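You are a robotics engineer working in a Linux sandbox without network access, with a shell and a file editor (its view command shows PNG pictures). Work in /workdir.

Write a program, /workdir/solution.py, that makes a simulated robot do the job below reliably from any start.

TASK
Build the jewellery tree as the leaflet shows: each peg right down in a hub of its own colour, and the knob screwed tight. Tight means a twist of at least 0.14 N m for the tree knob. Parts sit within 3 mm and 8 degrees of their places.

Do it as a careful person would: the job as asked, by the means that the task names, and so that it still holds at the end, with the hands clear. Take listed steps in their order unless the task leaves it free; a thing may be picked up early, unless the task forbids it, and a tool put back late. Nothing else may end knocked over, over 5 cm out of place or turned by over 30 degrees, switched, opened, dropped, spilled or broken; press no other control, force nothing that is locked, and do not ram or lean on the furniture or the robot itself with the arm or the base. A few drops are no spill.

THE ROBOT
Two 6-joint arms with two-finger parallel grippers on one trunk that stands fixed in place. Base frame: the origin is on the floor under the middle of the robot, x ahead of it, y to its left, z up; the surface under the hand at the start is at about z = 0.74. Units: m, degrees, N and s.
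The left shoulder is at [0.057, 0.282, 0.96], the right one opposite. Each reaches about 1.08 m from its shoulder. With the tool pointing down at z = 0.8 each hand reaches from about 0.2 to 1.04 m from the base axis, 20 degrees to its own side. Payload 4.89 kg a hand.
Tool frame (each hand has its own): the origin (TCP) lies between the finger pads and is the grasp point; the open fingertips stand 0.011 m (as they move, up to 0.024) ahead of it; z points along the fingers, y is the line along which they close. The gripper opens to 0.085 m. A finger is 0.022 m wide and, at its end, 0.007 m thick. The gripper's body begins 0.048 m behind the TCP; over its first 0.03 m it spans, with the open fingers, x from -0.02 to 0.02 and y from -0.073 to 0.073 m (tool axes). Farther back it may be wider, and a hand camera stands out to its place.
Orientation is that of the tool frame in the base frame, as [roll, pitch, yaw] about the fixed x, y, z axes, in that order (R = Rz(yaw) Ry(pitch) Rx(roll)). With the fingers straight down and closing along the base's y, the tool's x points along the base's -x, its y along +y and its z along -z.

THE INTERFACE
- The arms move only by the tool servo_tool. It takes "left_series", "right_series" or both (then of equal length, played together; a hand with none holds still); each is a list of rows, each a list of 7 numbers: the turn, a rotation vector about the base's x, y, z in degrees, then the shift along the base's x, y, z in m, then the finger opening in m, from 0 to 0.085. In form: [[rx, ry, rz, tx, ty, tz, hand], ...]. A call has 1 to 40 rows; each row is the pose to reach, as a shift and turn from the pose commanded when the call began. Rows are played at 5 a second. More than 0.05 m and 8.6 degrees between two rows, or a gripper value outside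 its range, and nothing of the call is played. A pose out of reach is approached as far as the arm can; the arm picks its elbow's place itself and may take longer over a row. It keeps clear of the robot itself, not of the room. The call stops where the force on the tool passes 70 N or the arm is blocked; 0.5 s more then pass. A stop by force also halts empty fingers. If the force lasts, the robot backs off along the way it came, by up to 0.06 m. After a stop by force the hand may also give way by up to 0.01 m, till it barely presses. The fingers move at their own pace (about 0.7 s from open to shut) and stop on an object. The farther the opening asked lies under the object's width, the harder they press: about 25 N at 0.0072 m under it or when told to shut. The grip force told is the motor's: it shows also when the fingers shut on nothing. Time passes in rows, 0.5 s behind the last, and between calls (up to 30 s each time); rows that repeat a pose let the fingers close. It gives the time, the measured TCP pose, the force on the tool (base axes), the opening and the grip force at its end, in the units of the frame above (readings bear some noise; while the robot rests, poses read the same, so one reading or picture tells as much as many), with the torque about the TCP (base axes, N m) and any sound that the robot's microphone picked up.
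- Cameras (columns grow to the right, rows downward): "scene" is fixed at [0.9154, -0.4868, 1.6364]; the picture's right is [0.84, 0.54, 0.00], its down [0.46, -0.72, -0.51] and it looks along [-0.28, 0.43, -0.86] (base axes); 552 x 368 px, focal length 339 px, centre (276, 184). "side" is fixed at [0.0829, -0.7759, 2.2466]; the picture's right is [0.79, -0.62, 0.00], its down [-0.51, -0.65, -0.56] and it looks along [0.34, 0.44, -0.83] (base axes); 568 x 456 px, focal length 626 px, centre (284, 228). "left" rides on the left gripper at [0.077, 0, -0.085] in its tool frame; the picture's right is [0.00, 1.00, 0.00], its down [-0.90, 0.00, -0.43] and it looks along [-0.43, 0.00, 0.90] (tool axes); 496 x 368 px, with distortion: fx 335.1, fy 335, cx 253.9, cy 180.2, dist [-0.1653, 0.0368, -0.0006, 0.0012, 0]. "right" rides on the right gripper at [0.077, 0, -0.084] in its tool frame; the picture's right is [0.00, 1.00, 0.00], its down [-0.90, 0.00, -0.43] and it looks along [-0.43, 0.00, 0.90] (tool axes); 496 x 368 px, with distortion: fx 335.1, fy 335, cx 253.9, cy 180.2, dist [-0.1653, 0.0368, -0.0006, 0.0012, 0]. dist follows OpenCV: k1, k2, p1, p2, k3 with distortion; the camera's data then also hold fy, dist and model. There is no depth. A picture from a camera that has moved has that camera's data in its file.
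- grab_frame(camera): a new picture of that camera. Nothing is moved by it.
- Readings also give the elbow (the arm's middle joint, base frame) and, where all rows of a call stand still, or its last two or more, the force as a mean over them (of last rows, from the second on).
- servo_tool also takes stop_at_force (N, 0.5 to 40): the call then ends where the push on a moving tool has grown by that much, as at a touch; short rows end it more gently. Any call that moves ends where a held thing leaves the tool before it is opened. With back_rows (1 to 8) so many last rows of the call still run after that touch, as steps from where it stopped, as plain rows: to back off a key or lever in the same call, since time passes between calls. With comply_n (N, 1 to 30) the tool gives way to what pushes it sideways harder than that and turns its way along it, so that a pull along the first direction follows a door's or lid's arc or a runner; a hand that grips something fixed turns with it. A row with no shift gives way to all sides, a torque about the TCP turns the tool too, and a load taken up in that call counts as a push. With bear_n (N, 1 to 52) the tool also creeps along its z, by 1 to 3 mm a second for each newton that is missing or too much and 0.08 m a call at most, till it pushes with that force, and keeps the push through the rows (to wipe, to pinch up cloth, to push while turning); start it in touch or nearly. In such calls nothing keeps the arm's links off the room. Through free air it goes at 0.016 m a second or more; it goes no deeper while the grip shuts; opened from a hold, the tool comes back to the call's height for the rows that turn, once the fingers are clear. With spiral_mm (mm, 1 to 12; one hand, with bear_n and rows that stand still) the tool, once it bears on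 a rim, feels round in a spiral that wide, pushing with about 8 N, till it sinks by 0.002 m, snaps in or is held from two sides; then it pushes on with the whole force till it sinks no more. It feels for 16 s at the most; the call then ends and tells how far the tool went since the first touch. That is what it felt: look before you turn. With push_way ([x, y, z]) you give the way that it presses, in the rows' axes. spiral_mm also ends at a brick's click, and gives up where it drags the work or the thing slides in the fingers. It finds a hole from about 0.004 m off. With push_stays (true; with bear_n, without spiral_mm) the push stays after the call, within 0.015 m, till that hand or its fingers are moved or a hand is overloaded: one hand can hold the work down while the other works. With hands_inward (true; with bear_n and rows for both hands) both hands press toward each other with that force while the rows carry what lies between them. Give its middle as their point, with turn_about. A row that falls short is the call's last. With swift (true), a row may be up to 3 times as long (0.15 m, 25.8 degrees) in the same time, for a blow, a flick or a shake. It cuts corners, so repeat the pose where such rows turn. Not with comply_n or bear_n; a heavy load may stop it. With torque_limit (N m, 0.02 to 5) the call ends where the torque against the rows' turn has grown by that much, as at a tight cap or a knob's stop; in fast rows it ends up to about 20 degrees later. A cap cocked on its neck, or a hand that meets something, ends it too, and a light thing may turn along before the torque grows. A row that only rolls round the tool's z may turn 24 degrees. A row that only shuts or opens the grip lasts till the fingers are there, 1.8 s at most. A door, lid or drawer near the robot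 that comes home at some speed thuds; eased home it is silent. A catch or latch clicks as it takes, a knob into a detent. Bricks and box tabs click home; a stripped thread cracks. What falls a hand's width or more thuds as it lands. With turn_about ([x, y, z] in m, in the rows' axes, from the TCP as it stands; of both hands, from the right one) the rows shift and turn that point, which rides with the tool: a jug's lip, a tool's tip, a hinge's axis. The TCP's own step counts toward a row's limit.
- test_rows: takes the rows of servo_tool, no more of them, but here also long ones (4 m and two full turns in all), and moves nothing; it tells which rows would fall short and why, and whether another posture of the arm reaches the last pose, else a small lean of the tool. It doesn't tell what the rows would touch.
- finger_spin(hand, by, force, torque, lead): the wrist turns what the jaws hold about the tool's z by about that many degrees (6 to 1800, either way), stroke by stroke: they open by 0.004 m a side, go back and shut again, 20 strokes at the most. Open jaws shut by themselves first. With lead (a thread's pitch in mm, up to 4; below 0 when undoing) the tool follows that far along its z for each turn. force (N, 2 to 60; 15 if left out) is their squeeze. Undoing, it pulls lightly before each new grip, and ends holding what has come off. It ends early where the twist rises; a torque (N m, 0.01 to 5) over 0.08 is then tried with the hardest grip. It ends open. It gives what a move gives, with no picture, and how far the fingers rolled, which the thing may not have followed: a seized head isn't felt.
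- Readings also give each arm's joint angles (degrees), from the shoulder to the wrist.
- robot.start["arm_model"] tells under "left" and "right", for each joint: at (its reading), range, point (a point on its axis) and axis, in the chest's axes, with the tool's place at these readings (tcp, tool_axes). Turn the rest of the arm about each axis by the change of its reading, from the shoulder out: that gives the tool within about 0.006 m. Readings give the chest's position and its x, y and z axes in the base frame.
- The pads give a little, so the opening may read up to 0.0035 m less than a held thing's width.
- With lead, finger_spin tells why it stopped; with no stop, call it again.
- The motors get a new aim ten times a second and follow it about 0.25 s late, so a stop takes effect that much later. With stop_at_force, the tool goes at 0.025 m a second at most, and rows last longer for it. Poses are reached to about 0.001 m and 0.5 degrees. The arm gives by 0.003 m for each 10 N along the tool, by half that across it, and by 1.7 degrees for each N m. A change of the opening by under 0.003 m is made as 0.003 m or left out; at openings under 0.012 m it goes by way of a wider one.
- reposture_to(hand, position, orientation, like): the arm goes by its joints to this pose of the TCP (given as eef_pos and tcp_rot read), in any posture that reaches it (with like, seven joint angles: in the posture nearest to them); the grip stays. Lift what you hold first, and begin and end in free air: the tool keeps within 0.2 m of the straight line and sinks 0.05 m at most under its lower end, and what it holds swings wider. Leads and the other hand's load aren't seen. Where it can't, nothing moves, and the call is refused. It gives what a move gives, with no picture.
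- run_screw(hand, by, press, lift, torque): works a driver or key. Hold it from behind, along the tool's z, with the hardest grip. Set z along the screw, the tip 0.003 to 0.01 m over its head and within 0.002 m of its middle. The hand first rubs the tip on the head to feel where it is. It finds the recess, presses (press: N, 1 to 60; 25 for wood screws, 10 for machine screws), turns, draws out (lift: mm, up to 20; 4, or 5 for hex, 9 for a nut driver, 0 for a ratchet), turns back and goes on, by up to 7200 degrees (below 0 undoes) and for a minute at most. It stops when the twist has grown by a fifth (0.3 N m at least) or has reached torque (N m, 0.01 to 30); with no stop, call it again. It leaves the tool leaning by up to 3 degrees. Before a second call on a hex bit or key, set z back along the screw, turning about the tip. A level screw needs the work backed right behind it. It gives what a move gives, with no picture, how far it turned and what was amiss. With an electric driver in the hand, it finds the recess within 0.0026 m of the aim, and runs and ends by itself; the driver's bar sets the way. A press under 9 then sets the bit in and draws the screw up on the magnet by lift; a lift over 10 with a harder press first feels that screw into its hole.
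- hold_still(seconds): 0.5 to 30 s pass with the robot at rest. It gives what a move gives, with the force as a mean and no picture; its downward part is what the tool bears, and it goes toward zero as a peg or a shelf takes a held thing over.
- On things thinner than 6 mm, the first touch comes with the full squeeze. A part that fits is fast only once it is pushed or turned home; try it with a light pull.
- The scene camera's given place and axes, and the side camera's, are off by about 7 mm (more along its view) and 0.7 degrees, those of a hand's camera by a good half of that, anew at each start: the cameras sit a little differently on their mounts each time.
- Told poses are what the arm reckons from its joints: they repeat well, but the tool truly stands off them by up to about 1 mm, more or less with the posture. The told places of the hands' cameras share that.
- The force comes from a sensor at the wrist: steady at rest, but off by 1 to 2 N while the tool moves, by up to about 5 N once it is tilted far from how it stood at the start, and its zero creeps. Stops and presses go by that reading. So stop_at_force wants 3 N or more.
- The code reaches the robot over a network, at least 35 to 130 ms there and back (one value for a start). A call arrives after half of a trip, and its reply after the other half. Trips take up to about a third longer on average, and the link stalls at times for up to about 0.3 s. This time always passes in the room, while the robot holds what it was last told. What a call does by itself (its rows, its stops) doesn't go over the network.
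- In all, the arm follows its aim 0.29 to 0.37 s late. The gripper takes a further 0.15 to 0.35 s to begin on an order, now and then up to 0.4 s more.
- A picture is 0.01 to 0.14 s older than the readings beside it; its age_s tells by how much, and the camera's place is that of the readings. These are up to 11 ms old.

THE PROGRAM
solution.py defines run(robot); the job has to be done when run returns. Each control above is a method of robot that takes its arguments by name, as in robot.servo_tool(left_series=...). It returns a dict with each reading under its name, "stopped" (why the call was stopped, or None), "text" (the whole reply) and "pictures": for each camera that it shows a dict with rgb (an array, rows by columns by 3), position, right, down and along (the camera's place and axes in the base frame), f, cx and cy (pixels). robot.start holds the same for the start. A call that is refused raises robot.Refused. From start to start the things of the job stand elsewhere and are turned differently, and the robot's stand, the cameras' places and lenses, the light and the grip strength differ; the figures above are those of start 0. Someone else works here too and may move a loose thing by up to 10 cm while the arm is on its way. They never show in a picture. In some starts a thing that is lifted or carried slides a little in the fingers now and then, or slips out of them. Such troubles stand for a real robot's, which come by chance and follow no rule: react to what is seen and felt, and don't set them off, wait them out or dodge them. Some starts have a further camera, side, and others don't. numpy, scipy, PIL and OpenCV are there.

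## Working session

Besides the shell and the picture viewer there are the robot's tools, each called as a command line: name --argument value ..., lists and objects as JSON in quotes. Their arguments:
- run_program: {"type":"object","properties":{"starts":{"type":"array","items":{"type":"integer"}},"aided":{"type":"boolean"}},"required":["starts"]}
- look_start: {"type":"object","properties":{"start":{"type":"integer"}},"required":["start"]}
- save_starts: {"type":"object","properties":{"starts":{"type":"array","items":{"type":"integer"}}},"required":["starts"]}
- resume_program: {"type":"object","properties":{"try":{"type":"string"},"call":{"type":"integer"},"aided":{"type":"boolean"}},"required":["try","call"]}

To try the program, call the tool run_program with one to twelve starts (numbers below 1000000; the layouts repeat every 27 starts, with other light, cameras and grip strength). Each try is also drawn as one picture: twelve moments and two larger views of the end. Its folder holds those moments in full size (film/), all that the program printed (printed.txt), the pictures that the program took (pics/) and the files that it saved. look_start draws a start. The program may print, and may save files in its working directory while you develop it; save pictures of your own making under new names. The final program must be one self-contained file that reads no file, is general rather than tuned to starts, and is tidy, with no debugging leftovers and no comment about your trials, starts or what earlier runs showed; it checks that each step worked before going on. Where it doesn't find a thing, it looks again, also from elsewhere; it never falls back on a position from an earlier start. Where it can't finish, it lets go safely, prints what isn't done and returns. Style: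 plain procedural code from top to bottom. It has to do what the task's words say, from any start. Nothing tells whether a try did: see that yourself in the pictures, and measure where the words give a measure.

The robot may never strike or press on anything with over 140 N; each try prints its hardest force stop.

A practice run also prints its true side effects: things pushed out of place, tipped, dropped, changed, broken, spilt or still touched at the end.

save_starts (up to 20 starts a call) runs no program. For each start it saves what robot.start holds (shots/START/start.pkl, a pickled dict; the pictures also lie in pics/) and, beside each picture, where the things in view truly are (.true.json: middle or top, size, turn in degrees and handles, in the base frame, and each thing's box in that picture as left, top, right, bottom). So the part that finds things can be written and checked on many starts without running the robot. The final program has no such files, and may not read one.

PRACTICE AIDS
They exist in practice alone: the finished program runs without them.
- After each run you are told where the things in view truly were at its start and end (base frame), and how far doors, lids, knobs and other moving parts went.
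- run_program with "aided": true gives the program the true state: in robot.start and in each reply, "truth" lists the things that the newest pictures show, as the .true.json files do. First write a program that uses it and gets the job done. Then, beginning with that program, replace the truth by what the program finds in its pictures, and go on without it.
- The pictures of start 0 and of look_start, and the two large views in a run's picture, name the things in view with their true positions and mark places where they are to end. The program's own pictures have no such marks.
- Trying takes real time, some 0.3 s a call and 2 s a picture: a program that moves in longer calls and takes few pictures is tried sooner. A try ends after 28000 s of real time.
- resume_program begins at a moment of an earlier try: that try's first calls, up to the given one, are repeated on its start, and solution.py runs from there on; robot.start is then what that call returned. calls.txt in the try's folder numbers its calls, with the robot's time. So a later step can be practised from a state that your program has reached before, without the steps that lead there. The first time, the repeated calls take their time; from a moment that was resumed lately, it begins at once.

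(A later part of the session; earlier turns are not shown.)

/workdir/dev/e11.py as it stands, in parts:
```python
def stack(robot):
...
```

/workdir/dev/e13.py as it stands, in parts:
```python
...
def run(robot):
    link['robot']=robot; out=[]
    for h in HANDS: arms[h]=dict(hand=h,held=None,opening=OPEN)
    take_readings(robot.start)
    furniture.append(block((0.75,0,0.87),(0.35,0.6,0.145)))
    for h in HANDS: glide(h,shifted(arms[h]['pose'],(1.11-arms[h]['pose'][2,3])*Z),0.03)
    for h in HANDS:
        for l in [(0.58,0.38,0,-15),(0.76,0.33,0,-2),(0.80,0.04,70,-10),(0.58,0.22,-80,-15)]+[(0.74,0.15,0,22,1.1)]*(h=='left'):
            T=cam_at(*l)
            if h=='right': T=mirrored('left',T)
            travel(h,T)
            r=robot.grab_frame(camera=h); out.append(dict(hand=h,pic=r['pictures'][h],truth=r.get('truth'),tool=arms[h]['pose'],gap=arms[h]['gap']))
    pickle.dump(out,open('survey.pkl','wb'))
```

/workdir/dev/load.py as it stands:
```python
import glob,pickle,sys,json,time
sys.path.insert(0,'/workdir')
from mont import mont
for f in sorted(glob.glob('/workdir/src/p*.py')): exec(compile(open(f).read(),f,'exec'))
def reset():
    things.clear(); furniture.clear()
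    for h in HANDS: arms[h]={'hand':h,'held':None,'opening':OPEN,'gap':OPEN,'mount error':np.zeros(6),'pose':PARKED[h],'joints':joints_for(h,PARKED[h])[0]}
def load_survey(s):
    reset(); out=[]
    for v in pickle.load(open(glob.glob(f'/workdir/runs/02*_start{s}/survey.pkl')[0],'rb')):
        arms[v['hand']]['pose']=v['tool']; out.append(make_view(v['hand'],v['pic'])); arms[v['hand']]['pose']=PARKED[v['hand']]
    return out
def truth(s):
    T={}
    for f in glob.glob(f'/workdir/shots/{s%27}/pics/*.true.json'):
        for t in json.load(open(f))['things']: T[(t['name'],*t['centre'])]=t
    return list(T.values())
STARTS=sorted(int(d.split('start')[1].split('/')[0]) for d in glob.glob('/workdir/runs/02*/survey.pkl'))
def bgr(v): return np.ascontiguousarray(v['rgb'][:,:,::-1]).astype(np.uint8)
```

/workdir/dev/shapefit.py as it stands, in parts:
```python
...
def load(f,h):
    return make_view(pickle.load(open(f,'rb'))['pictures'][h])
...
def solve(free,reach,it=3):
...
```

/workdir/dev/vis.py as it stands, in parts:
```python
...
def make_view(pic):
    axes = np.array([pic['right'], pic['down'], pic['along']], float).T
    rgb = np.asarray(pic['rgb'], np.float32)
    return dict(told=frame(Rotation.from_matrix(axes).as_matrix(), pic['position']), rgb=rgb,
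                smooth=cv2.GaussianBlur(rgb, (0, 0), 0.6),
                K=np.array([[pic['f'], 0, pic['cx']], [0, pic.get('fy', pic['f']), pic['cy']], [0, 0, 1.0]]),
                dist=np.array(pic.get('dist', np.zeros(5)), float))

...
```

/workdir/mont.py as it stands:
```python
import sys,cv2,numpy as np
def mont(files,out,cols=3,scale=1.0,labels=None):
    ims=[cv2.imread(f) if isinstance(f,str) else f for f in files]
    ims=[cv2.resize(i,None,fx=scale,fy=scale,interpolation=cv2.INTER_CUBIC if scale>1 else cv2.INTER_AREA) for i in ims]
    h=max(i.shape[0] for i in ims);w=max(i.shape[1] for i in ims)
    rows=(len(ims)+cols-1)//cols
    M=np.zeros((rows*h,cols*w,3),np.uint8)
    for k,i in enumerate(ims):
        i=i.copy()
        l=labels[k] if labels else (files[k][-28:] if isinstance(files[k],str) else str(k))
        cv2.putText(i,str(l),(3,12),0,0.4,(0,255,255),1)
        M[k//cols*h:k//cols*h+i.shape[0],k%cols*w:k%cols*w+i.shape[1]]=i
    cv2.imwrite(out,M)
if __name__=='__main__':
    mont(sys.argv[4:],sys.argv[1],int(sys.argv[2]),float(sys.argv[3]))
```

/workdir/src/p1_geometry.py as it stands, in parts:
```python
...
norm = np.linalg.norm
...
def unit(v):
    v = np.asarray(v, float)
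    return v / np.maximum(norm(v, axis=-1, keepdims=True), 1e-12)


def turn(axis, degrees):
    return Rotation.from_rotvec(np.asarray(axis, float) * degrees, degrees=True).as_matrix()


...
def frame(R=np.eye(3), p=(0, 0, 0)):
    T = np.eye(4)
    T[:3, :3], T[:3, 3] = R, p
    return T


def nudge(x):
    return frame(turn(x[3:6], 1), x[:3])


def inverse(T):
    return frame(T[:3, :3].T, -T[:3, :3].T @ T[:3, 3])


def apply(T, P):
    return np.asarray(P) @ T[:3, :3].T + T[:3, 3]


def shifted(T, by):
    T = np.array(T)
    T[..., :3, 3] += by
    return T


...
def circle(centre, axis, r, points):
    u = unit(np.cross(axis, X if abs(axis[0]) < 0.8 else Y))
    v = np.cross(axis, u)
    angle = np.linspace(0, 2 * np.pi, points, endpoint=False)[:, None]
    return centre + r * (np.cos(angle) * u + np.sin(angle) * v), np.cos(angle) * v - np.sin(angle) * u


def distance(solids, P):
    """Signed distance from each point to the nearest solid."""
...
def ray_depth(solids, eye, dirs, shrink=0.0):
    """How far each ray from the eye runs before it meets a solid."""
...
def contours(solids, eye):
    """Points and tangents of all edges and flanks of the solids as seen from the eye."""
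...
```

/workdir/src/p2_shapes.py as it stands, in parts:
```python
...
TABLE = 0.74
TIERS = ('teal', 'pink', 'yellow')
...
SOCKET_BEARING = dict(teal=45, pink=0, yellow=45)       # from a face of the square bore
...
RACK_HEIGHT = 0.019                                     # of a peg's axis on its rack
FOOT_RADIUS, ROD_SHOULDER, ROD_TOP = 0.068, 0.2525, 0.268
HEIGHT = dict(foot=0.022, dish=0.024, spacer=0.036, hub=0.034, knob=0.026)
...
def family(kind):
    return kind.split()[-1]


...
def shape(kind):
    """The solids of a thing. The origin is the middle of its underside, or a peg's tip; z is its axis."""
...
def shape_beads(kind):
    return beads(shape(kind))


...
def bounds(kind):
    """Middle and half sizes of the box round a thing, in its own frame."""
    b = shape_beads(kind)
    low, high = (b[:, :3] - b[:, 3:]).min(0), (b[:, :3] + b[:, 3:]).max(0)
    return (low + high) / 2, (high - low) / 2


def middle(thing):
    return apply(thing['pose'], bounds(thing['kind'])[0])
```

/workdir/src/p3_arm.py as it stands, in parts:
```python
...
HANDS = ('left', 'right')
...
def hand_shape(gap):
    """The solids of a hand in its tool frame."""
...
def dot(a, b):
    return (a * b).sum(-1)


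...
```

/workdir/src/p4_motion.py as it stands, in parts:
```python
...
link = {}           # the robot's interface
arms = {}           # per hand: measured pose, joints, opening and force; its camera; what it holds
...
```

View /workdir/tmp/a.png

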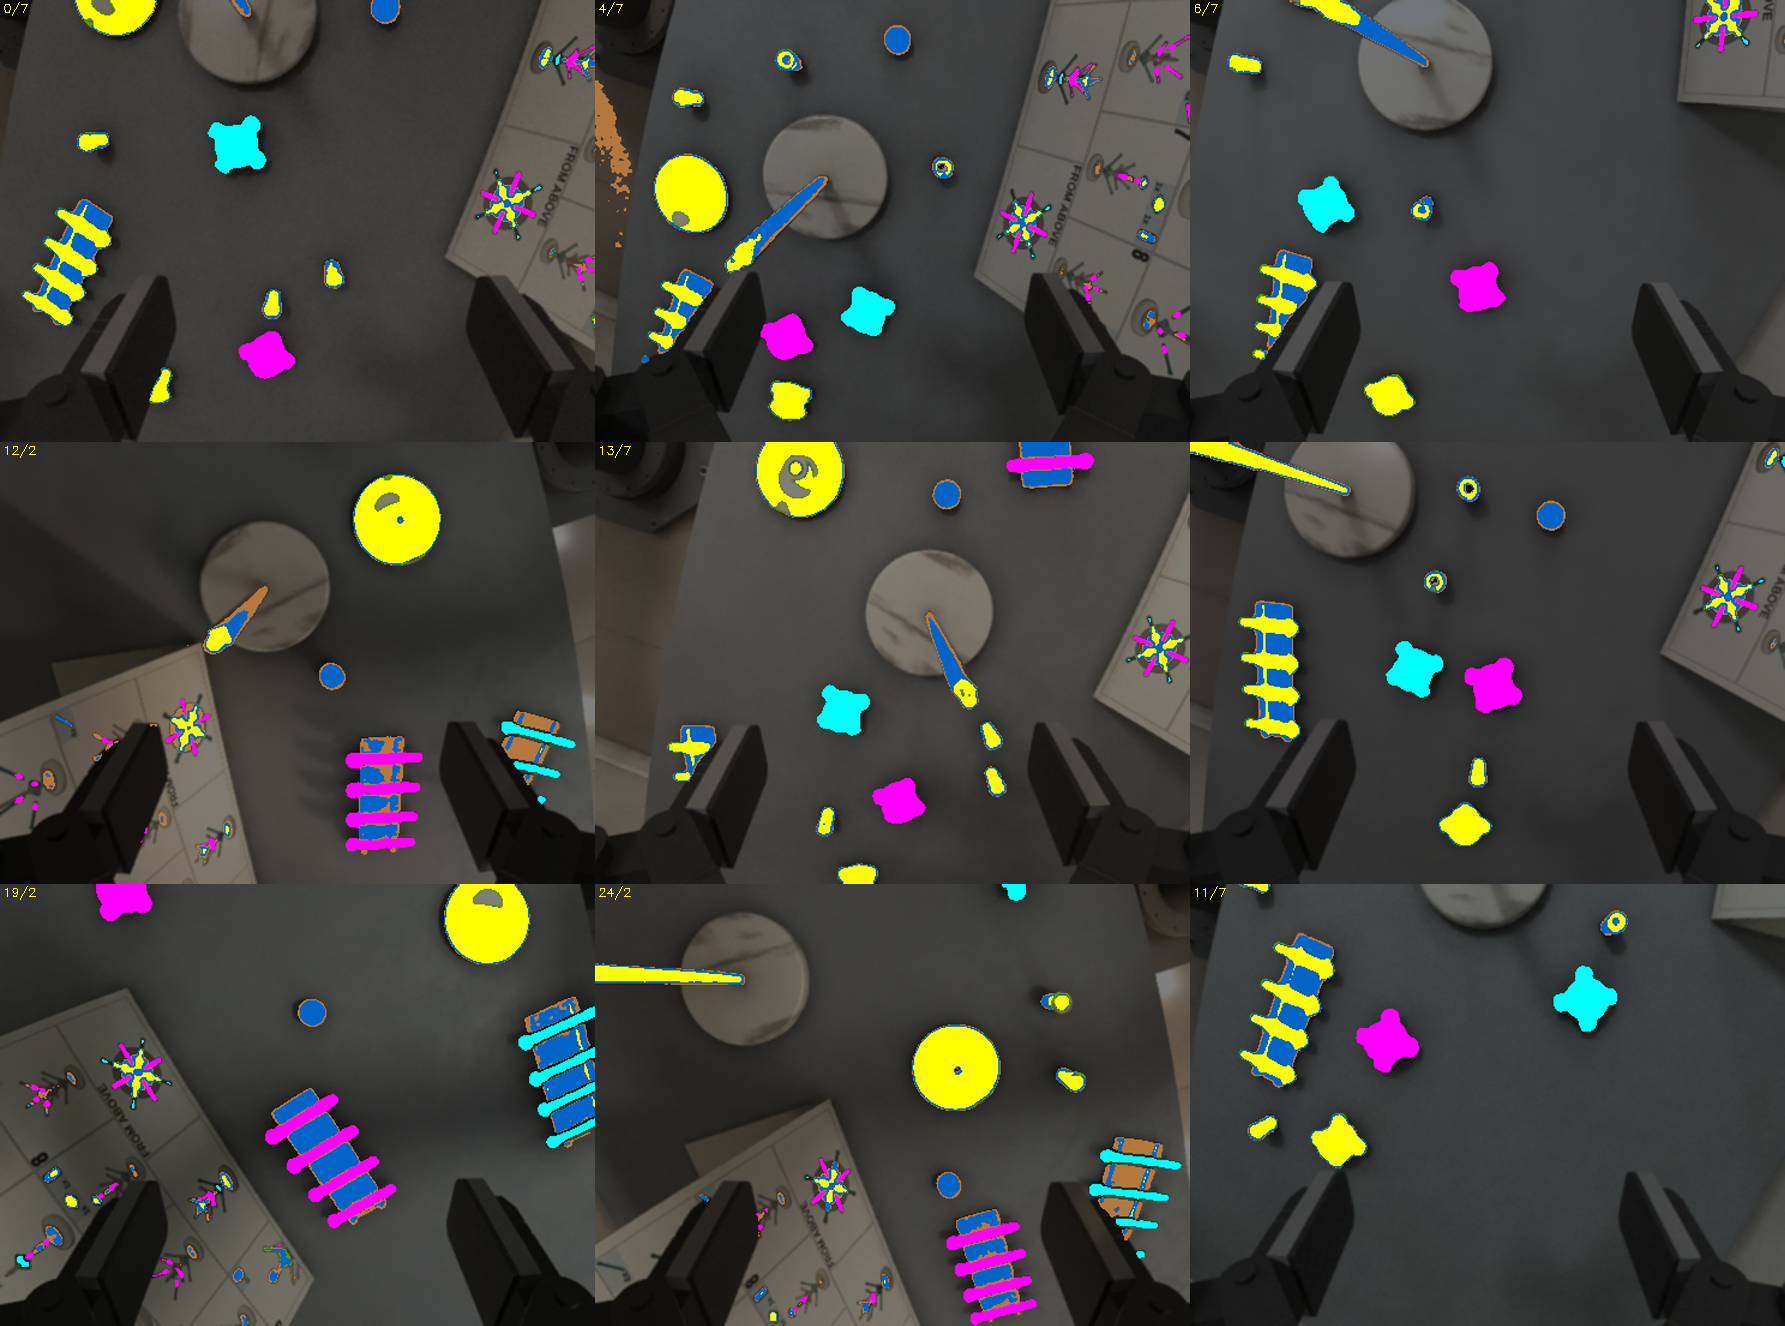

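```bash
cd /workdir && cat > src/p5_pictures.py <<'EOF'
# ---------------------------------------------------------------- pictures

PAINT = dict(dish=('yellow', 0.4, 3), spacer=('yellow', 0.28, 3), knob=('yellow', 0.17, 0.6), foot=('light', 0, 9),
             teal=('teal', 0.25, 3), pink=('pink', 0.2, 3), yellow=('yellow', 0.45, 3))     # plane, least and most
ON_TABLE = np.diag([0.02, 0.02, 0.0002, 0.2, 0.2, 20])      # how far a fit may shift and turn a thing
ANYWHERE = np.diag([0.02, 0.02, 0.01, 12, 12, 20])
MOUNT_SLACK = np.array([0.005] * 3 + [0.5] * 3)
VIEW_SLACK = np.array([0.0004] * 3 + [0.04] * 3)


def make_view(hand, picture):
    """A hand camera's picture, with its lens, its told place and a plane for each colour of the kit."""
    arm = arms[hand]
    axes = Rotation.from_matrix(np.array([picture['right'], picture['down'], picture['along']]).T).as_matrix()
    rgb = cv2.GaussianBlur(np.asarray(picture['rgb'], np.float32), (0, 0), 0.6)
    logs = np.log(cv2.GaussianBlur(rgb, (0, 0), 0.6) + 8)
    tint = logs[..., [0, 2]] - logs[..., 1:2]
    red, blue = np.moveaxis(tint - np.median(tint[norm(tint, axis=2) < 0.2], 0), 2, 0)
    planes = dict(teal=(-red).clip(0), pink=(red + blue.clip(None, 0)).clip(0), yellow=(red.clip(None, 0) - blue).clip(0),
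                  light=logs.min(2))
    lens = np.array([[picture['f'], 0, picture['cx']], [0, picture.get('fy', picture['f']), picture['cy']], [0, 0, 1]])
    return dict(hand=hand, rgb=rgb, planes=planes, lens=lens, dist=np.array(picture.get('dist', np.zeros(5)), float),
                told=frame(axes, picture['position']), tool=arm['pose'], gap=round(arm['gap'], 3), error=np.zeros(6))


def take_view(hand):
    return make_view(hand, link['robot'].grab_frame(camera=hand)['pictures'][hand])


def camera_of(view):
    return view['told'] @ nudge(arms[view['hand']]['mount error'] + view['error'])


def pixels(view, C):
    """Where points given in the camera's frame show in the picture."""
    x, y = (np.clip(C[..., k] / np.maximum(C[..., 2], 1e-3), -1.5, 1.5) for k in (0, 1))
    k1, k2, p1, p2, k3 = view['dist']
    r2 = x * x + y * y
    gain = 1 + r2 * (k1 + r2 * (k2 + r2 * k3))
    bent = np.stack([x * gain + 2 * p1 * x * y + p2 * (r2 + 2 * x * x), y * gain + p1 * (r2 + 2 * y * y) + 2 * p2 * x * y], -1)
    return bent * np.diag(view['lens'])[:2] + view['lens'][:2, 2]


def project(view, P):
    return pixels(view, apply(inverse(camera_of(view)), P))


def rays(view, uv):
    xy = cv2.undistortPointsIter(np.reshape(uv, (-1, 1, 2)).astype(float), view['lens'], view['dist'], None, None, (3, 20, 1e-6))
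    return unit(np.c_[xy.reshape(-1, 2), np.ones(len(xy))])


def in_picture(view, uv, rim=4):
    return ((uv > rim) & (uv < np.array(view['rgb'].shape[1::-1]) - 1 - rim)).all(-1)


def sample(image, uv):
    if image.ndim == 3:
        return np.stack([sample(image[..., k], uv) for k in range(image.shape[2])], -1)
    return map_coordinates(image, uv.reshape(-1, 2)[:, ::-1].T, order=1, mode='nearest').reshape(uv.shape[:-1])


def hidden(view, P, skip=None):
    """Which points lie behind the hand, the furniture or a known thing other than skip."""
    eye = camera_of(view)[:3, 3]
    dirs, far = unit(P - eye), norm(P - eye, axis=1)
    behind = np.zeros(len(P), bool)
    screens = [(view['tool'], hand_shape(view['gap'])[6:], -0.001), (np.eye(4), furniture, 0)]
    for t in things:
        o = middle(t) - eye
        if t is not skip and ((o @ o - (dirs @ o) ** 2) < norm(bounds(t['kind'])[1]) ** 2).any():
            screens.append((t['pose'], shape(t['kind']), 0))
    for pose, solids, shrink in screens:
        behind |= ray_depth(solids, apply(inverse(pose), eye), dirs @ pose[:3, :3], shrink) < far - 0.001
    return behind


def outline(view, thing):
    """The edges of a thing that this view should show: points, pixels, outward normals, and which bound it."""
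    solids, camera = shape(thing['kind']), camera_of(view)
    T = inverse(camera) @ thing['pose']
    eye = inverse(T)[:3, 3]
    P, tangent = contours(solids, eye)
    uv = pixels(view, apply(T, P))
    shown = in_picture(view, uv) & (ray_depth(solids, eye, unit(P - eye), 0.0001) > norm(P - eye, axis=1) - 0.001)
    if not shown.any():
        return None
    C, uv = apply(T, P[shown]), uv[shown]
    normal = unit(pixels(view, apply(T, (P + 1e-4 * tangent)[shown])) - uv)[:, ::-1] * (1, -1)
    beside = rays(view, np.r_[uv + 2 * normal, uv - 2 * normal])
    ahead, back = np.isfinite(ray_depth(solids, eye, beside @ T[:3, :3])).reshape(2, -1)
    normal[ahead & ~back] *= -1
    free = ~hidden(view, apply(camera, beside * np.tile(norm(C, axis=1), 2)[:, None]), thing).reshape(2, -1).any(0)
    return dict(C=C[free], uv=uv[free], normal=normal[free], outer=(ahead != back)[free]) if free.any() else None


def find_edges(view, line, reach):
    """For each point of an outline: how many pixels off the nearest strong edge lies, and its strength."""
    steps = np.arange(-reach - 1, reach + 1.01, 0.25)
    along = line['normal'][:, ::-1] * (1, -1)
    across = line['uv'][:, None] + steps[:, None] * line['normal'][:, None]
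    profile = sample(view['rgb'], np.array([across + k * along[:, None] for k in (-0.7, 0.7)])).mean(0)
    rise = profile[:, 6:] - profile[:, :-6]
    grey = rise.mean(2)
    power = np.sqrt(grey ** 2 + 2 * ((rise - grey[..., None]) ** 2).sum(2))
    before, here, after, steps = power[:, :-2], power[:, 1:-1], power[:, 2:], steps[4:-4]
    peaks = here * (here >= before) * (here > after)
    i, k = np.arange(len(here)), np.argmax(peaks * np.exp(-0.5 * (steps / reach) ** 2), 1)
    fine = (before - after)[i, k] / np.minimum((before - 2 * here + after)[i, k], -1e-6)
    return steps[k] + 0.125 * fine.clip(-1, 1), peaks[i, k]


def fit(views, subjects, slack, reaches=(6, 4, 2.5, 2), calibrate=False):
    """Moves the subjects, and with calibrate the cameras, until their outlines lie on the views' edges."""
    starts = [(t['pose'], middle(t)) for t in subjects]
    first, count = slack.shape[1] * len(subjects), 6 * (len(HANDS) + len(views)) * calibrate
    z = np.zeros(first + count)
    if calibrate:
        z[first:] = np.r_[np.ravel([arms[h]['mount error'] / MOUNT_SLACK for h in HANDS]),
                          np.ravel([v['error'] / VIEW_SLACK for v in views])]
    for reach in reaches:
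        slopes, offsets, weights = [np.zeros((0, len(z)))], [[]], [[]]
        for (i, view), (j, thing) in itertools.product(enumerate(views), enumerate(subjects)):
            line = outline(view, thing)
            if line is None:
                continue
            offset, strength = find_edges(view, line, reach)
            C, camera = line['C'], camera_of(view)
            G = np.stack([dot(pixels(view, C + 1e-5 * e) - line['uv'], line['normal']) for e in (X, Y, Z)], 1) / 1e-5
            W, J = G @ camera[:3, :3].T, np.zeros((len(C), len(z)))
            J[:, j * slack.shape[1]:(j + 1) * slack.shape[1]] = np.c_[W, np.radians(np.cross(apply(camera, C) - middle(thing), W))] @ slack
            if calibrate:
                for k, size in ((HANDS.index(view['hand']), MOUNT_SLACK), (len(HANDS) + i, VIEW_SLACK)):
                    J[:, first + 6 * k:first + 6 * k + 6] = -np.c_[G, np.radians(np.cross(C, G))] * size
            slopes.append(J)
            offsets.append(offset)
            weights.append((strength / 14).clip(0, 1) ** 2)
        J, offset, weight = np.concatenate(slopes), np.concatenate(offsets), np.concatenate(weights)
        step = np.zeros_like(z)
        for scale in np.geomspace(reach, 0.25 * reach, 5):
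            Jw = J.T * (weight / (1 + ((offset - J @ step) / scale) ** 2) ** 2 / (0.5 * reach) ** 2)
            step = np.linalg.solve(Jw @ J + np.eye(len(z)), Jw @ offset - z)
        z += step
        for thing, (pose, pivot), own in zip(subjects, starts, z[:first].reshape(len(subjects), -1)):
            thing['pose'] = shifted(nudge(slack @ own) @ shifted(pose, -pivot), pivot)
        if calibrate:
            for hand, own in zip(HANDS, z[first:].reshape(-1, 6)):
                arms[hand]['mount error'] = own * MOUNT_SLACK
            for view, own in zip(views, z[first:].reshape(-1, 6)[len(HANDS):]):
                view['error'] = own * VIEW_SLACK


def agreement(views, thing):
    """The share of a thing's silhouette that the views bear out, and how many of its points they show."""
    plane, least, most = PAINT[thing['kind'].split()[0]]
    votes = []
    for view in views:
        line = outline(view, thing)
        if line is None or not line['outer'].any():
            continue
        line = {key: value[line['outer']] for key, value in line.items()}
        offset, strength = find_edges(view, line, 2.5)
        inside, outside = (sample(view['planes'][plane], line['uv'] + k * line['normal']) for k in (-2.2, 2.2))
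        level = np.median(inside)
        painted = (inside - outside > 0.15 * level) * (least < level < most) if plane != 'light' else 1
        votes += list(painted * (strength > 5) / (1 + (offset / 1.2) ** 4))
    return (np.mean(votes) if votes else 0.0), len(votes)
EOF
cat > src/p6_finding.py <<'EOF'
# ---------------------------------------------------------------- finding things

CELL = 0.002
GRID = np.stack(np.meshgrid(np.arange(0.3, 1.2, CELL), np.arange(-0.7, 0.7, CELL), indexing='ij'), -1)
KIT = {'foot': 1, 'dish': 1, **{c + ' hub': 1 for c in TIERS}, 'knob': 1, **{c + ' peg': 4 for c in TIERS}, 'spacer': 3}


def top_map(view, plane, height):
    """A colour plane as it would lie on the grid at this height, and which cells the picture covers."""
    uv = project(view, np.dstack([GRID, np.full(GRID.shape[:2], height)])).astype(np.float32)
    return cv2.remap(view['planes'][plane], uv, None, cv2.INTER_LINEAR, borderMode=cv2.BORDER_REPLICATE), in_picture(view, uv)


def bright_shape(views, height, outlines):
    """Which of these flat outlines (points, inward normals) has the most light inside its edge, and where."""
    slopes, cover = np.zeros((2, *GRID.shape[:2]), np.float32), 1
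    for view in views:
        light, covered = top_map(view, 'light', height)
        slope = np.array(np.gradient(cv2.GaussianBlur(light, (0, 0), 1.2)))
        slopes += covered * slope / (norm(slope, axis=0) + 0.025)
        cover = cover + covered
    best = (-1, 0, None)
    for k, (P, inward) in enumerate(outlines):
        half = int(np.abs(P).max() / CELL) + 2
        kernels = np.zeros((2, 2 * half + 1, 2 * half + 1), np.float32)
        kernels[(slice(None), *(half + np.round(P / CELL).astype(int)).T)] = inward.T / len(P)
        match = sum(cv2.filter2D(np.float32(s / np.maximum(cover - 1, 1)), -1, kernel, borderType=cv2.BORDER_CONSTANT)
                    for s, kernel in zip(slopes, kernels))
        best = max(best, (match.max(), k, tuple(GRID.reshape(-1, 2)[match.argmax()])))
    return best


def foot_guess(view):
    P = circle(np.zeros(3), Z, FOOT_RADIUS, 120)[0][:, :2]
    match, _, spot = bright_shape([view], TABLE + HEIGHT['foot'], [(P, -unit(P))])
    return [dict(kind='foot', pose=frame(p=(*spot, TABLE)), place='table')] if match > 0.25 else []


@functools.cache
def rests(kind):
    """The ways a thing can lie on the table, each with the middle of its thickest place over the origin."""
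    sort = family(kind)
    turns = dict(dish=[np.eye(3), turn(Y, 180)], spacer=[np.eye(3), turn(Y, 90)], knob=[np.eye(3)], peg=[turn(Y, 90), turn(Y, 88.3)],
                 hub=[np.eye(3), turn(Y, 180), turn(Y, 90) @ turn(Z, 45 - SOCKET_BEARING.get(kind.split()[0], 0))])[sort]
    b = shape_beads(kind)
    thickest = b[b[:, 3].argmax(), :3] if sort == 'peg' else bounds(kind)[0]
    poses = [frame(R, (*-(R @ thickest)[:2], TABLE - (b[:, :3] @ R[2] - b[:, 3]).min())) for R in turns]
    if sort == 'peg':
        poses[0][2, 3] = TABLE + RACK_HEIGHT
    return [(T, apply(T, thickest)[2]) for T in poses]


@functools.cache
def core_and_halo(kind, rest):
    """Points just inside and just outside a resting thing."""
    T, height = rests(kind)[rest]
    P = np.stack(np.meshgrid(np.arange(-0.12, 0.06, 0.0025), np.arange(-0.06, 0.06, 0.0025), [height]), -1).reshape(-1, 3)
    d = distance(shape(kind), apply(inverse(T), P))
    return [Q[::1 + len(Q) // 70] for Q in (P[(d < -0.001) & (d > -0.007)], P[(d > 0.002) & (d < 0.005)])]


def guesses(view, kind):
    """Rough poses at which blobs of the right colour and size might be this kind of thing."""
    if kind == 'foot':
        return foot_guess(view)
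    plane, least, _ = PAINT[kind.split()[0]]
    radius = dict(dish=0.046, hub=0.024, knob=0.014, spacer=0.012, peg=0.008)[family(kind)] / CELL
    image, covered = top_map(view, plane, TABLE + 0.015)
    image = np.minimum(image, 2.2 * least)
    blobs = cv2.GaussianBlur(image, (0, 0), 0.55 * radius) - cv2.GaussianBlur(image, (0, 0), 1.3 * radius)
    spots = GRID[(blobs == cv2.dilate(blobs, np.ones((5, 5)))) & (blobs > 0.22 * least) & covered]
    spots = np.c_[spots, np.full(len(spots), TABLE + 0.015)]
    eye, found = camera_of(view)[:3, 3], []
    for spot, (k, (T, height)) in itertools.product(spots[~hidden(view, spots)], enumerate(rests(kind))):
        spot = (eye + (spot - eye) * (height - eye[2]) / (spot[2] - eye[2])) * (1, 1, 0)
        spun = family(kind) == 'hub' or abs(T[2, 2]) < 0.5
        swings = Rotation.from_euler('z', np.arange(0, 360 if spun else 1, 3)[:, None], degrees=True).as_matrix()
        inside, outside = (np.minimum(sample(view['planes'][plane], project(view, spot + P @ swings.transpose(0, 2, 1))), 2.2 * least).mean(1)
                           for P in core_and_halo(kind, k))
        best = np.argmax(inside - outside)
        if inside[best] > 0.8 * least and outside[best] < 0.8 * inside[best]:
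            found.append(dict(kind=kind, pose=frame(swings[best], spot) @ T, place='table'))
    return found
EOF
cat > dev/draw.py <<'EOF'
def draw(view,ts,scale=2,col=(0,0,255),label=True):
    im=cv2.resize(bgr(view),None,fx=scale,fy=scale,interpolation=cv2.INTER_CUBIC)
    for t in ts:
        l=outline(view,t)
        if l is None: continue
        for p,o in zip(l['uv'],l['outer']):
            q=(p+0.5)*scale-0.5
            cv2.circle(im,(int(round(q[0]*8)),int(round(q[1]*8))),int(5 if scale<3 else 8),col if o else (255,0,0),-1,cv2.LINE_AA,3)
        if label:
            c=l['uv'].mean(0)*scale
            cv2.putText(im,t['kind'].split()[-1][:3]+' %.2f'%t.get('score',0),(int(c[0])+10,int(c[1])),0,0.4,(255,255,255),1)
    return im
EOF
cat >> dev/load.py <<'EOF'
exec(open('/workdir/dev/draw.py').read())
EOF
cat > tmp/t2.py <<'EOF'
exec(open('dev/load.py').read())
ims=[];labs=[]
for s,k in ((0,7),(4,7),(12,2),(24,2)):
    v=load_survey(s)[k]; out=[]
    for kind in KIT:
        t0=time.time(); g=guesses(v,kind); t1=time.time()
        for t in g:
            fit([v],[t],ON_TABLE); t['score'],n=agreement([v],t); t['n']=n
        print(s,kind,len(g),'%.2f %.2f'%(t1-t0,time.time()-t1),sorted([(round(float(t['score']),2),t['n']) for t in g])[::-1][:8])
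        out+=[t for t in g if t['score']>0.7]
    ims.append(draw(v,out));labs.append(f'{s}/{k}')
mont(ims,'tmp/a.png',2,1,labs)
EOF
python tmp/t2.py
```

```text
0 foot 1 0.06 0.02 [(0.86, 88)]
0 dish 6 0.05 0.09 [(0.0, 96), (0.0, 96), (0.0, 96), (0.0, 96), (0.0, 47), (0.0, 45)]
0 teal hub 3 0.04 0.10 [(0.79, 195), (0.71, 143), (0.31, 170)]
0 pink hub 3 0.04 0.11 [(0.86, 206), (0.8, 132), (0.49, 148)]
0 yellow hub 14 0.07 0.47 [(0.41, 97), (0.18, 212), (0.0, 202), (0.0, 194), (0.0, 182), (0.0, 179), (0.0, 175), (0.0, 166)]
0 knob 19 0.03 0.21 [(0.83, 48), (0.58, 69), (0.54, 70), (0.54, 69), (0.54, 26), (0.53, 39), (0.34, 68), (0.34, 68)]
0 teal peg 8 0.05 0.10 [(0.0, 79), (0.0, 79), (0.0, 79), (0.0, 78), (0.0, 78), (0.0, 78), (0.0, 78), (0.0, 78)]
0 pink peg 8 0.05 0.10 [(0.38, 85), (0.36, 78), (0.36, 78), (0.35, 84), (0.33, 79), (0.25, 77), (0.21, 85), (0.0, 84)]
0 yellow peg 41 0.08 0.49 [(0.99, 13), (0.92, 77), (0.91, 76), (0.9, 77), (0.86, 77), (0.83, 77), (0.83, 76), (0.82, 78)]
0 spacer 40 0.06 0.62 [(0.84, 92), (0.8, 92), (0.73, 96), (0.57, 102), (0.55, 101), (0.53, 91), (0.52, 124), (0.5, 101)]
4 foot 1 0.06 0.03 [(0.61, 184)]
4 dish 6 0.05 0.10 [(0.94, 96), (0.79, 96), (0.0, 96), (0.0, 96), (0.0, 53), (0.0, 52)]
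4 teal hub 3 0.04 0.12 [(0.77, 209), (0.66, 136), (0.47, 166)]
4 pink hub 3 0.04 0.10 [(0.86, 169), (0.78, 111), (0.61, 156)]
4 yellow hub 10 0.06 0.41 [(0.91, 238), (0.76, 134), (0.62, 234), (0.26, 137), (0.17, 150), (0.15, 193), (0.0, 147), (0.0, 111)]
4 knob 18 0.03 0.22 [(0.88, 64), (0.56, 69), (0.51, 69), (0.48, 70), (0.45, 65), (0.35, 68), (0.33, 70), (0.32, 60)]
4 teal peg 8 0.04 0.10 [(0.3, 79), (0.0, 84), (0.0, 82), (0.0, 80), (0.0, 79), (0.0, 78), (0.0, 78), (0.0, 78)]
4 pink peg 8 0.06 0.09 [(0.53, 38), (0.35, 85), (0.34, 32), (0.33, 77), (0.31, 58), (0.0, 85), (0.0, 63), (0.0, 63)]
4 yellow peg 38 0.11 0.46 [(0.72, 43), (0.71, 42), (0.69, 34), (0.68, 36), (0.58, 59), (0.55, 58), (0.51, 77), (0.43, 76)]
4 spacer 45 0.06 0.79 [(0.92, 92), (0.86, 91), (0.63, 91), (0.6, 125), (0.58, 91), (0.51, 93), (0.48, 44), (0.47, 67)]
12 foot 1 0.07 0.03 [(0.71, 120)]
12 dish 6 0.05 0.11 [(0.98, 96), (0.92, 96), (0.0, 96), (0.0, 96), (0.0, 75), (0.0, 74)]
12 teal hub 0 0.05 0.00 []
12 pink hub 4 0.06 0.14 [(0.0, 190), (0.0, 184), (0.0, 139), (0.0, 137)]
12 yellow hub 4 0.06 0.14 [(0.2, 158), (0.19, 143), (0.12, 181), (0.0, 131)]
12 knob 18 0.04 0.21 [(0.94, 72), (0.56, 72), (0.42, 44), (0.4, 67), (0.39, 68), (0.36, 69), (0.36, 68), (0.33, 68)]
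12 teal peg 12 0.05 0.14 [(0.99, 77), (0.86, 78), (0.85, 37), (0.83, 38), (0.75, 82), (0.65, 82), (0.6, 55), (0.57, 54)]
12 pink peg 32 0.08 0.39 [(0.92, 76), (0.9, 76), (0.85, 75), (0.84, 76), (0.83, 84), (0.83, 83), (0.79, 85), (0.77, 85)]
12 yellow peg 29 0.08 0.36 [(0.5, 72), (0.34, 85), (0.31, 76), (0.29, 76), (0.27, 77), (0.25, 77), (0.19, 84), (0.18, 76)]
12 spacer 34 0.06 0.55 [(0.7, 92), (0.53, 92), (0.41, 102), (0.41, 97), (0.37, 91), (0.3, 92), (0.27, 124), (0.27, 90)]
24 foot 1 0.06 0.03 [(0.96, 186)]
24 dish 4 0.05 0.07 [(0.99, 96), (0.89, 96), (0.0, 96), (0.0, 96)]
24 teal hub 0 0.05 0.00 []
24 pink hub 6 0.07 0.19 [(0.0, 175), (0.0, 171), (0.0, 138), (0.0, 134), (0.0, 126), (0.0, 73)]
24 yellow hub 7 0.05 0.26 [(0.19, 187), (0.19, 143), (0.17, 153), (0.12, 148), (0.1, 202), (0.07, 169), (0.0, 170)]
24 knob 30 0.03 0.33 [(0.99, 69), (0.59, 36), (0.53, 69), (0.51, 70), (0.47, 69), (0.46, 68), (0.46, 68), (0.46, 68)]
24 teal peg 16 0.04 0.17 [(0.99, 77), (0.98, 12), (0.96, 11), (0.91, 78), (0.87, 12), (0.86, 83), (0.85, 83), (0.82, 46)]
24 pink peg 30 0.07 0.34 [(0.8, 75), (0.79, 75), (0.75, 75), (0.74, 75), (0.74, 63), (0.73, 75), (0.72, 63), (0.71, 74)]
24 yellow peg 30 0.09 0.36 [(0.6, 77), (0.52, 78), (0.43, 80), (0.41, 80), (0.4, 80), (0.38, 80), (0.31, 85), (0.31, 81)]
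24 spacer 51 0.08 0.79 [(0.89, 92), (0.74, 78), (0.72, 80), (0.6, 92), (0.48, 96), (0.35, 92), (0.34, 126), (0.31, 97)]
```

View /workdir/tmp/a.png

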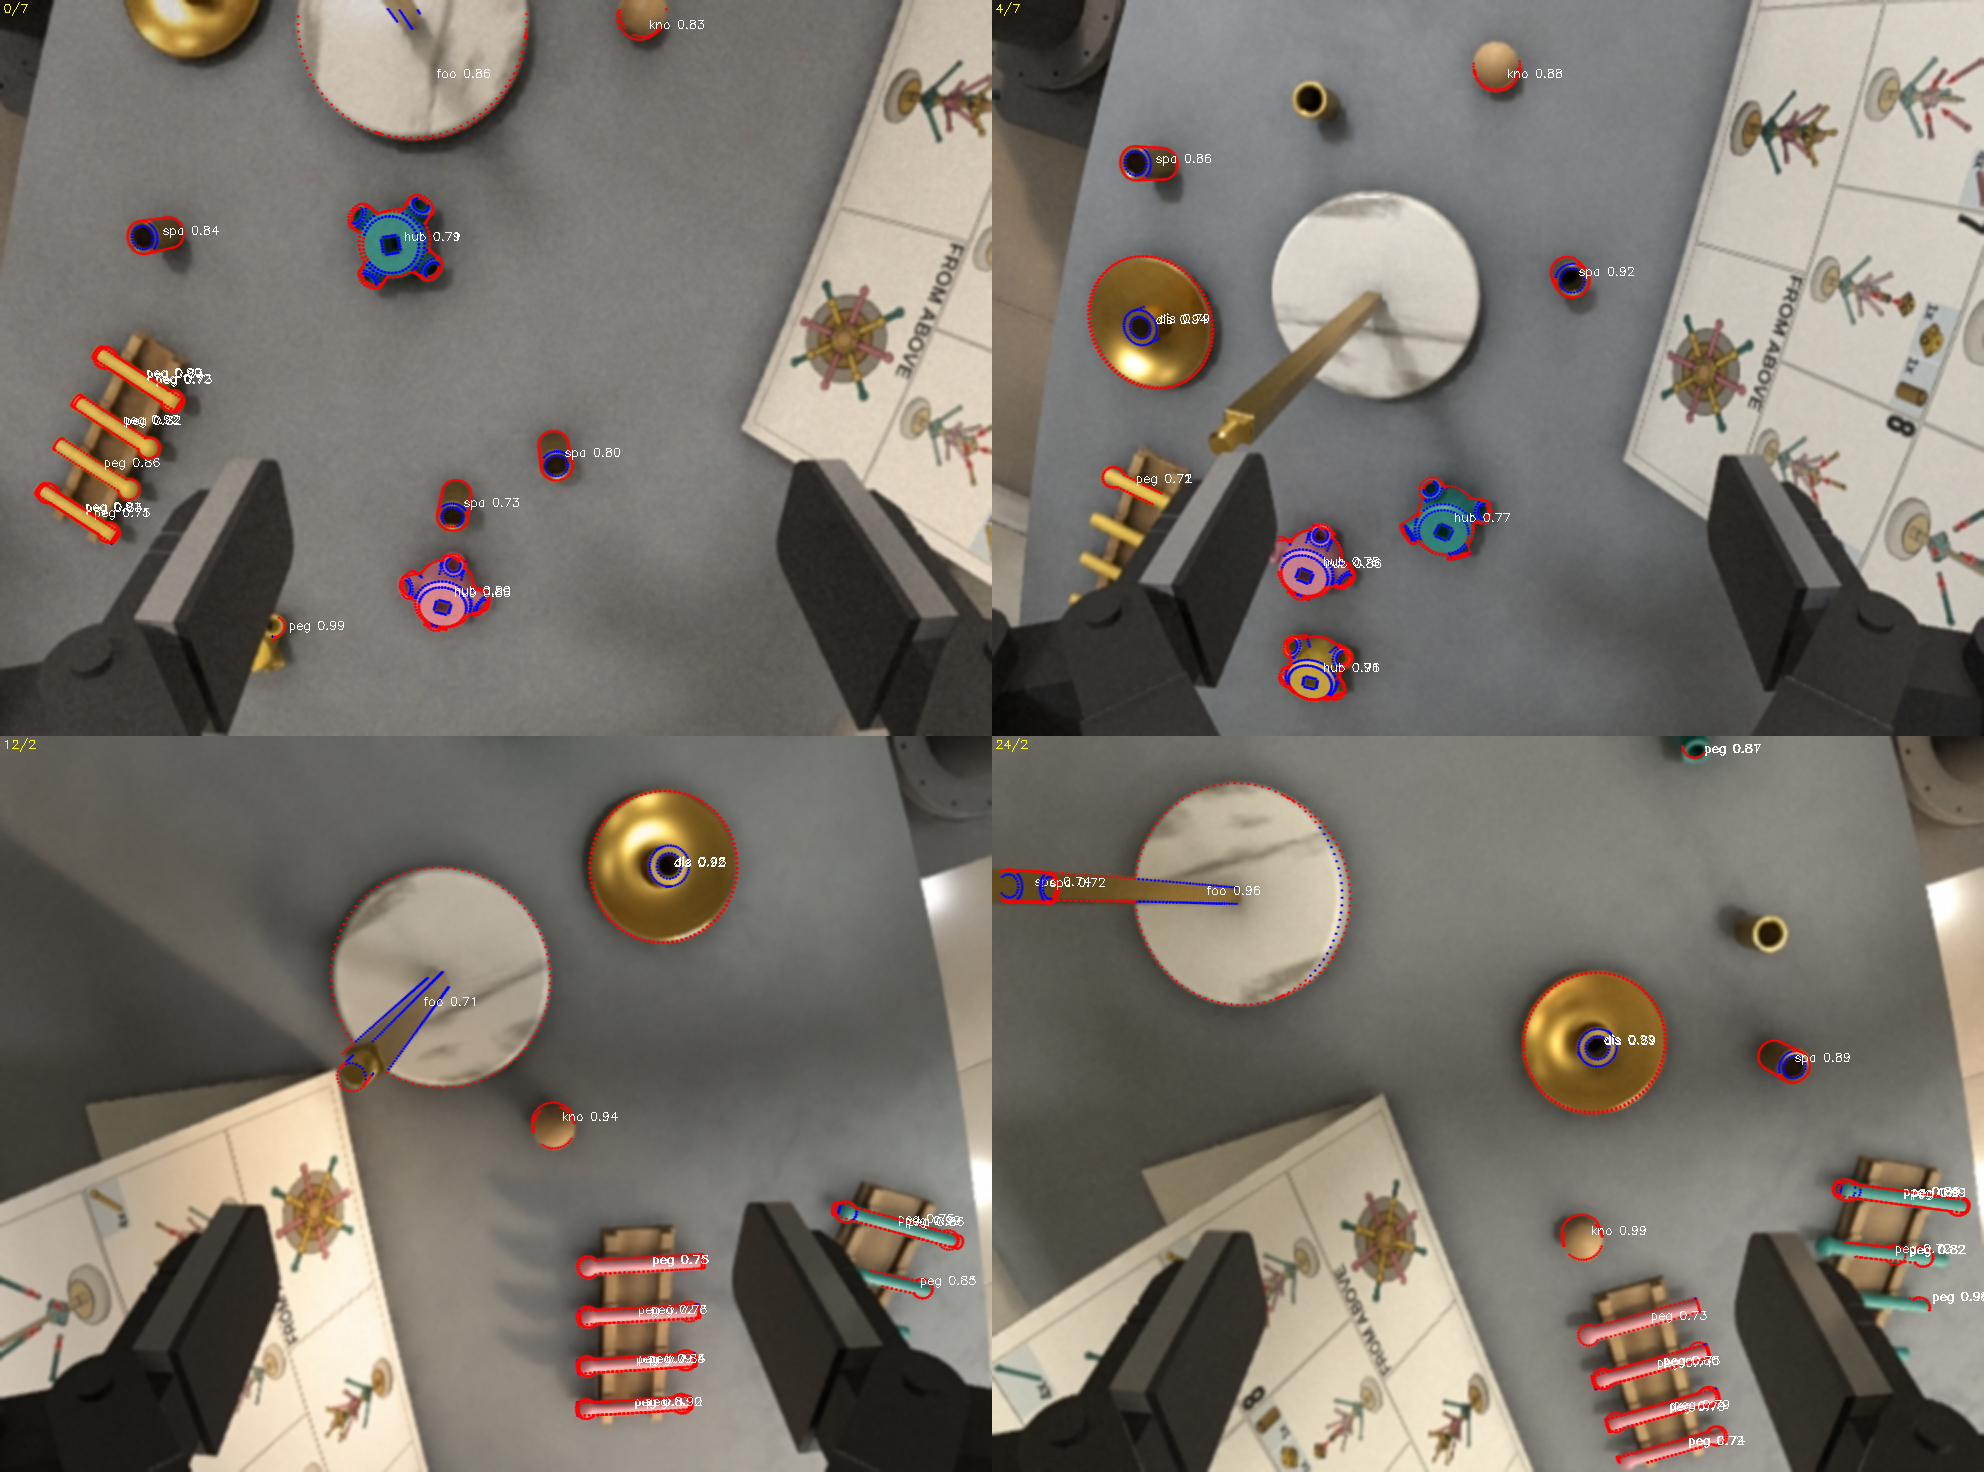

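```bash
cd /workdir && ls runs/018*/ runs/013*/ runs/005*/ | head -70; python - <<'EOF'
import pickle,glob
for f in sorted(glob.glob('/workdir/runs/018*/*.pkl'))[:3]:
    d=pickle.load(open(f,'rb')); print(f,type(d),d.keys() if isinstance(d,dict) else len(d))
EOF
sed -n 1,60p dev/base.py
```

```text
runs/005_start0/:
calls.txt
dish0.pkl
dish0.png
dish0_r.pkl
dish1.pkl
dish1.png
dish1_r.pkl
dish2.pkl
dish2.png
dish2_r.pkl
film
film.png
foot0.pkl
foot0.png
foot0_r.pkl
knob0.pkl
knob0.png
knob0_r.pkl
knob1.pkl
knob1.png
knob1_r.pkl
phub0.pkl
phub0.png
phub0_r.pkl
phub1.pkl
phub1.png
phub1_r.pkl
phub2.pkl
phub2.png
phub2_r.pkl
pics
printed.txt
rod0.pkl
rod0.png
rod0_r.pkl
rod1.pkl
rod1.png
rod1_r.pkl
rod2.pkl
rod2.png
rod2_r.pkl
rod3.pkl
rod3.png
rod3_r.pkl
rod4.pkl
rod4.png
rod4_r.pkl
solution.py
spacer0.pkl
spacer0.png
spacer0_r.pkl
spacer1.pkl
spacer1.png
spacer1_r.pkl
spacer2.pkl
spacer2.png
spacer2_r.pkl
tpeg0.pkl
tpeg0.png
tpeg0_r.pkl
tpeg1.pkl
tpeg1.png
tpeg1_r.pkl
yhub0.pkl
yhub0.png
yhub0_r.pkl
yhub1.pkl
yhub1.png
yhub1_r.pkl
/workdir/runs/018_start0/b1.pkl <class 'dict'> dict_keys(['stopped', 'text', 'taken', 'truth', 'pictures'])
/workdir/runs/018_start0/b20.892.pkl <class 'dict'> dict_keys(['stopped', 'text', 'taken', 'truth', 'pictures'])
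/workdir/runs/018_start0/b20.962.pkl <class 'dict'> dict_keys(['stopped', 'text', 'taken', 'truth', 'pictures'])
import numpy as np, cv2, pickle, math
from scipy.spatial.transform import Rotation as Rot, Slerp

S = {}
def pose(h):
    return S[h]['p'].copy(), S[h]['R'].copy()
def meas(r,h):
    return np.array(r[h+'_eef_pos']), Rot.from_euler('xyz', r[h+'_tcp_rot'], degrees=True).as_matrix()
def init(robot):
    S['robot']=robot; S['r']=robot.start; S['n']=0
    for h in ('left','right'):
        p,R=meas(robot.start,h); S[h]=dict(p=p,R=R,g=min(0.085,robot.start[h+'_finger_gap']))
def rows_to(h,p,R,g,step=0.04,turn=8.0):
    p0,R0=pose(h)
    rv=Rot.from_matrix(R@R0.T).as_rotvec(degrees=True); d=np.asarray(p)-p0
    n=int(max(1,math.ceil(np.linalg.norm(d)/step),math.ceil(np.linalg.norm(rv)/turn)))
    return [list(rv*k/n)+list(d*k/n)+[g] for k in range(1,n+1)]
def move(h,p=None,R=None,g=None,step=0.04,turn=8.0,hold=0,**kw):
    p=S[h]['p'] if p is None else np.asarray(p,float); R=S[h]['R'] if R is None else R; g=S[h]['g'] if g is None else g
    rows=rows_to(h,p,R,g,step,turn); rows+= [rows[-1]]*hold
    r=S['robot'].servo_tool(**{h+'_series':[[float(x) for x in q] for q in rows]},**kw)
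    S['r']=r; S[h].update(p=p,R=R,g=g)
    if r['stopped'] or np.linalg.norm(meas(r,h)[0]-p)>0.02:
        S[h]['p'],S[h]['R']=meas(r,h)
    return r
def down(yaw=0,pitch=0):
    # pitch>0 : the fingers lean away from the camera side
    return Rot.from_euler('z',yaw,degrees=True).as_matrix()@Rot.from_euler('y',-pitch,degrees=True).as_matrix()@np.diag([-1.,1,-1])
def snap(h,name):
    r=S['robot'].grab_frame(camera=h)
    pic=r['pictures'][h]
    cv2.imwrite(name+'.png',pic['rgb'][:,:,::-1]); pickle.dump(r,open(name+'.pkl','wb'))
    return r
def look_at(h,target,dist,yaw,pitch,up=0.0):
    R=down(yaw,pitch); along=R@np.array([-0.43,0,0.903]); dn=R@np.array([-0.903,0,-0.43])
    d=along-up*dn; d/=np.linalg.norm(d)
    c=np.asarray(target)-dist*d
    return c-R@np.array([0.077,0,-0.085]),R
def rep(tag,h='right',names=()):
    r=S['r']; t=r.get('truth',[]); t=t['things'] if isinstance(t,dict) else t
    extra=[l for l in r['text'].split('\n') if not l.startswith(('left_','right_','chest','time_s','left joints','right joints','truth'))]
    print(tag,r[h+'_eef_pos'],'F',r.get(h+'_mean force',r[h+'_ft_force']),'M',r[h+'_wrist_torque'],'g',r[h+'_finger_gap'],r[h+'_grasp_force'],[(x['centre'],x['yaw'],x['tilt']) for x in t if any(n in x['name'] for n in names)],extra or '')
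def hd(yaw): return np.array([math.cos(math.radians(yaw)),math.sin(math.radians(yaw)),0])
Zu=np.array([0,0,1.])
def fr(R,p):
    T=np.eye(4); T[:3,:3]=R; T[:3,3]=p; return T
def pegframe(tip,az,el,roll=0):
    d=hd(az)*math.cos(math.radians(el))+Zu*math.sin(math.radians(el)); y=-np.cross(Zu,hd(az)); x=np.cross(y,d)
    return fr(np.c_[x,y,d]@Rot.from_euler('z',roll,degrees=True).as_matrix(),tip)
```

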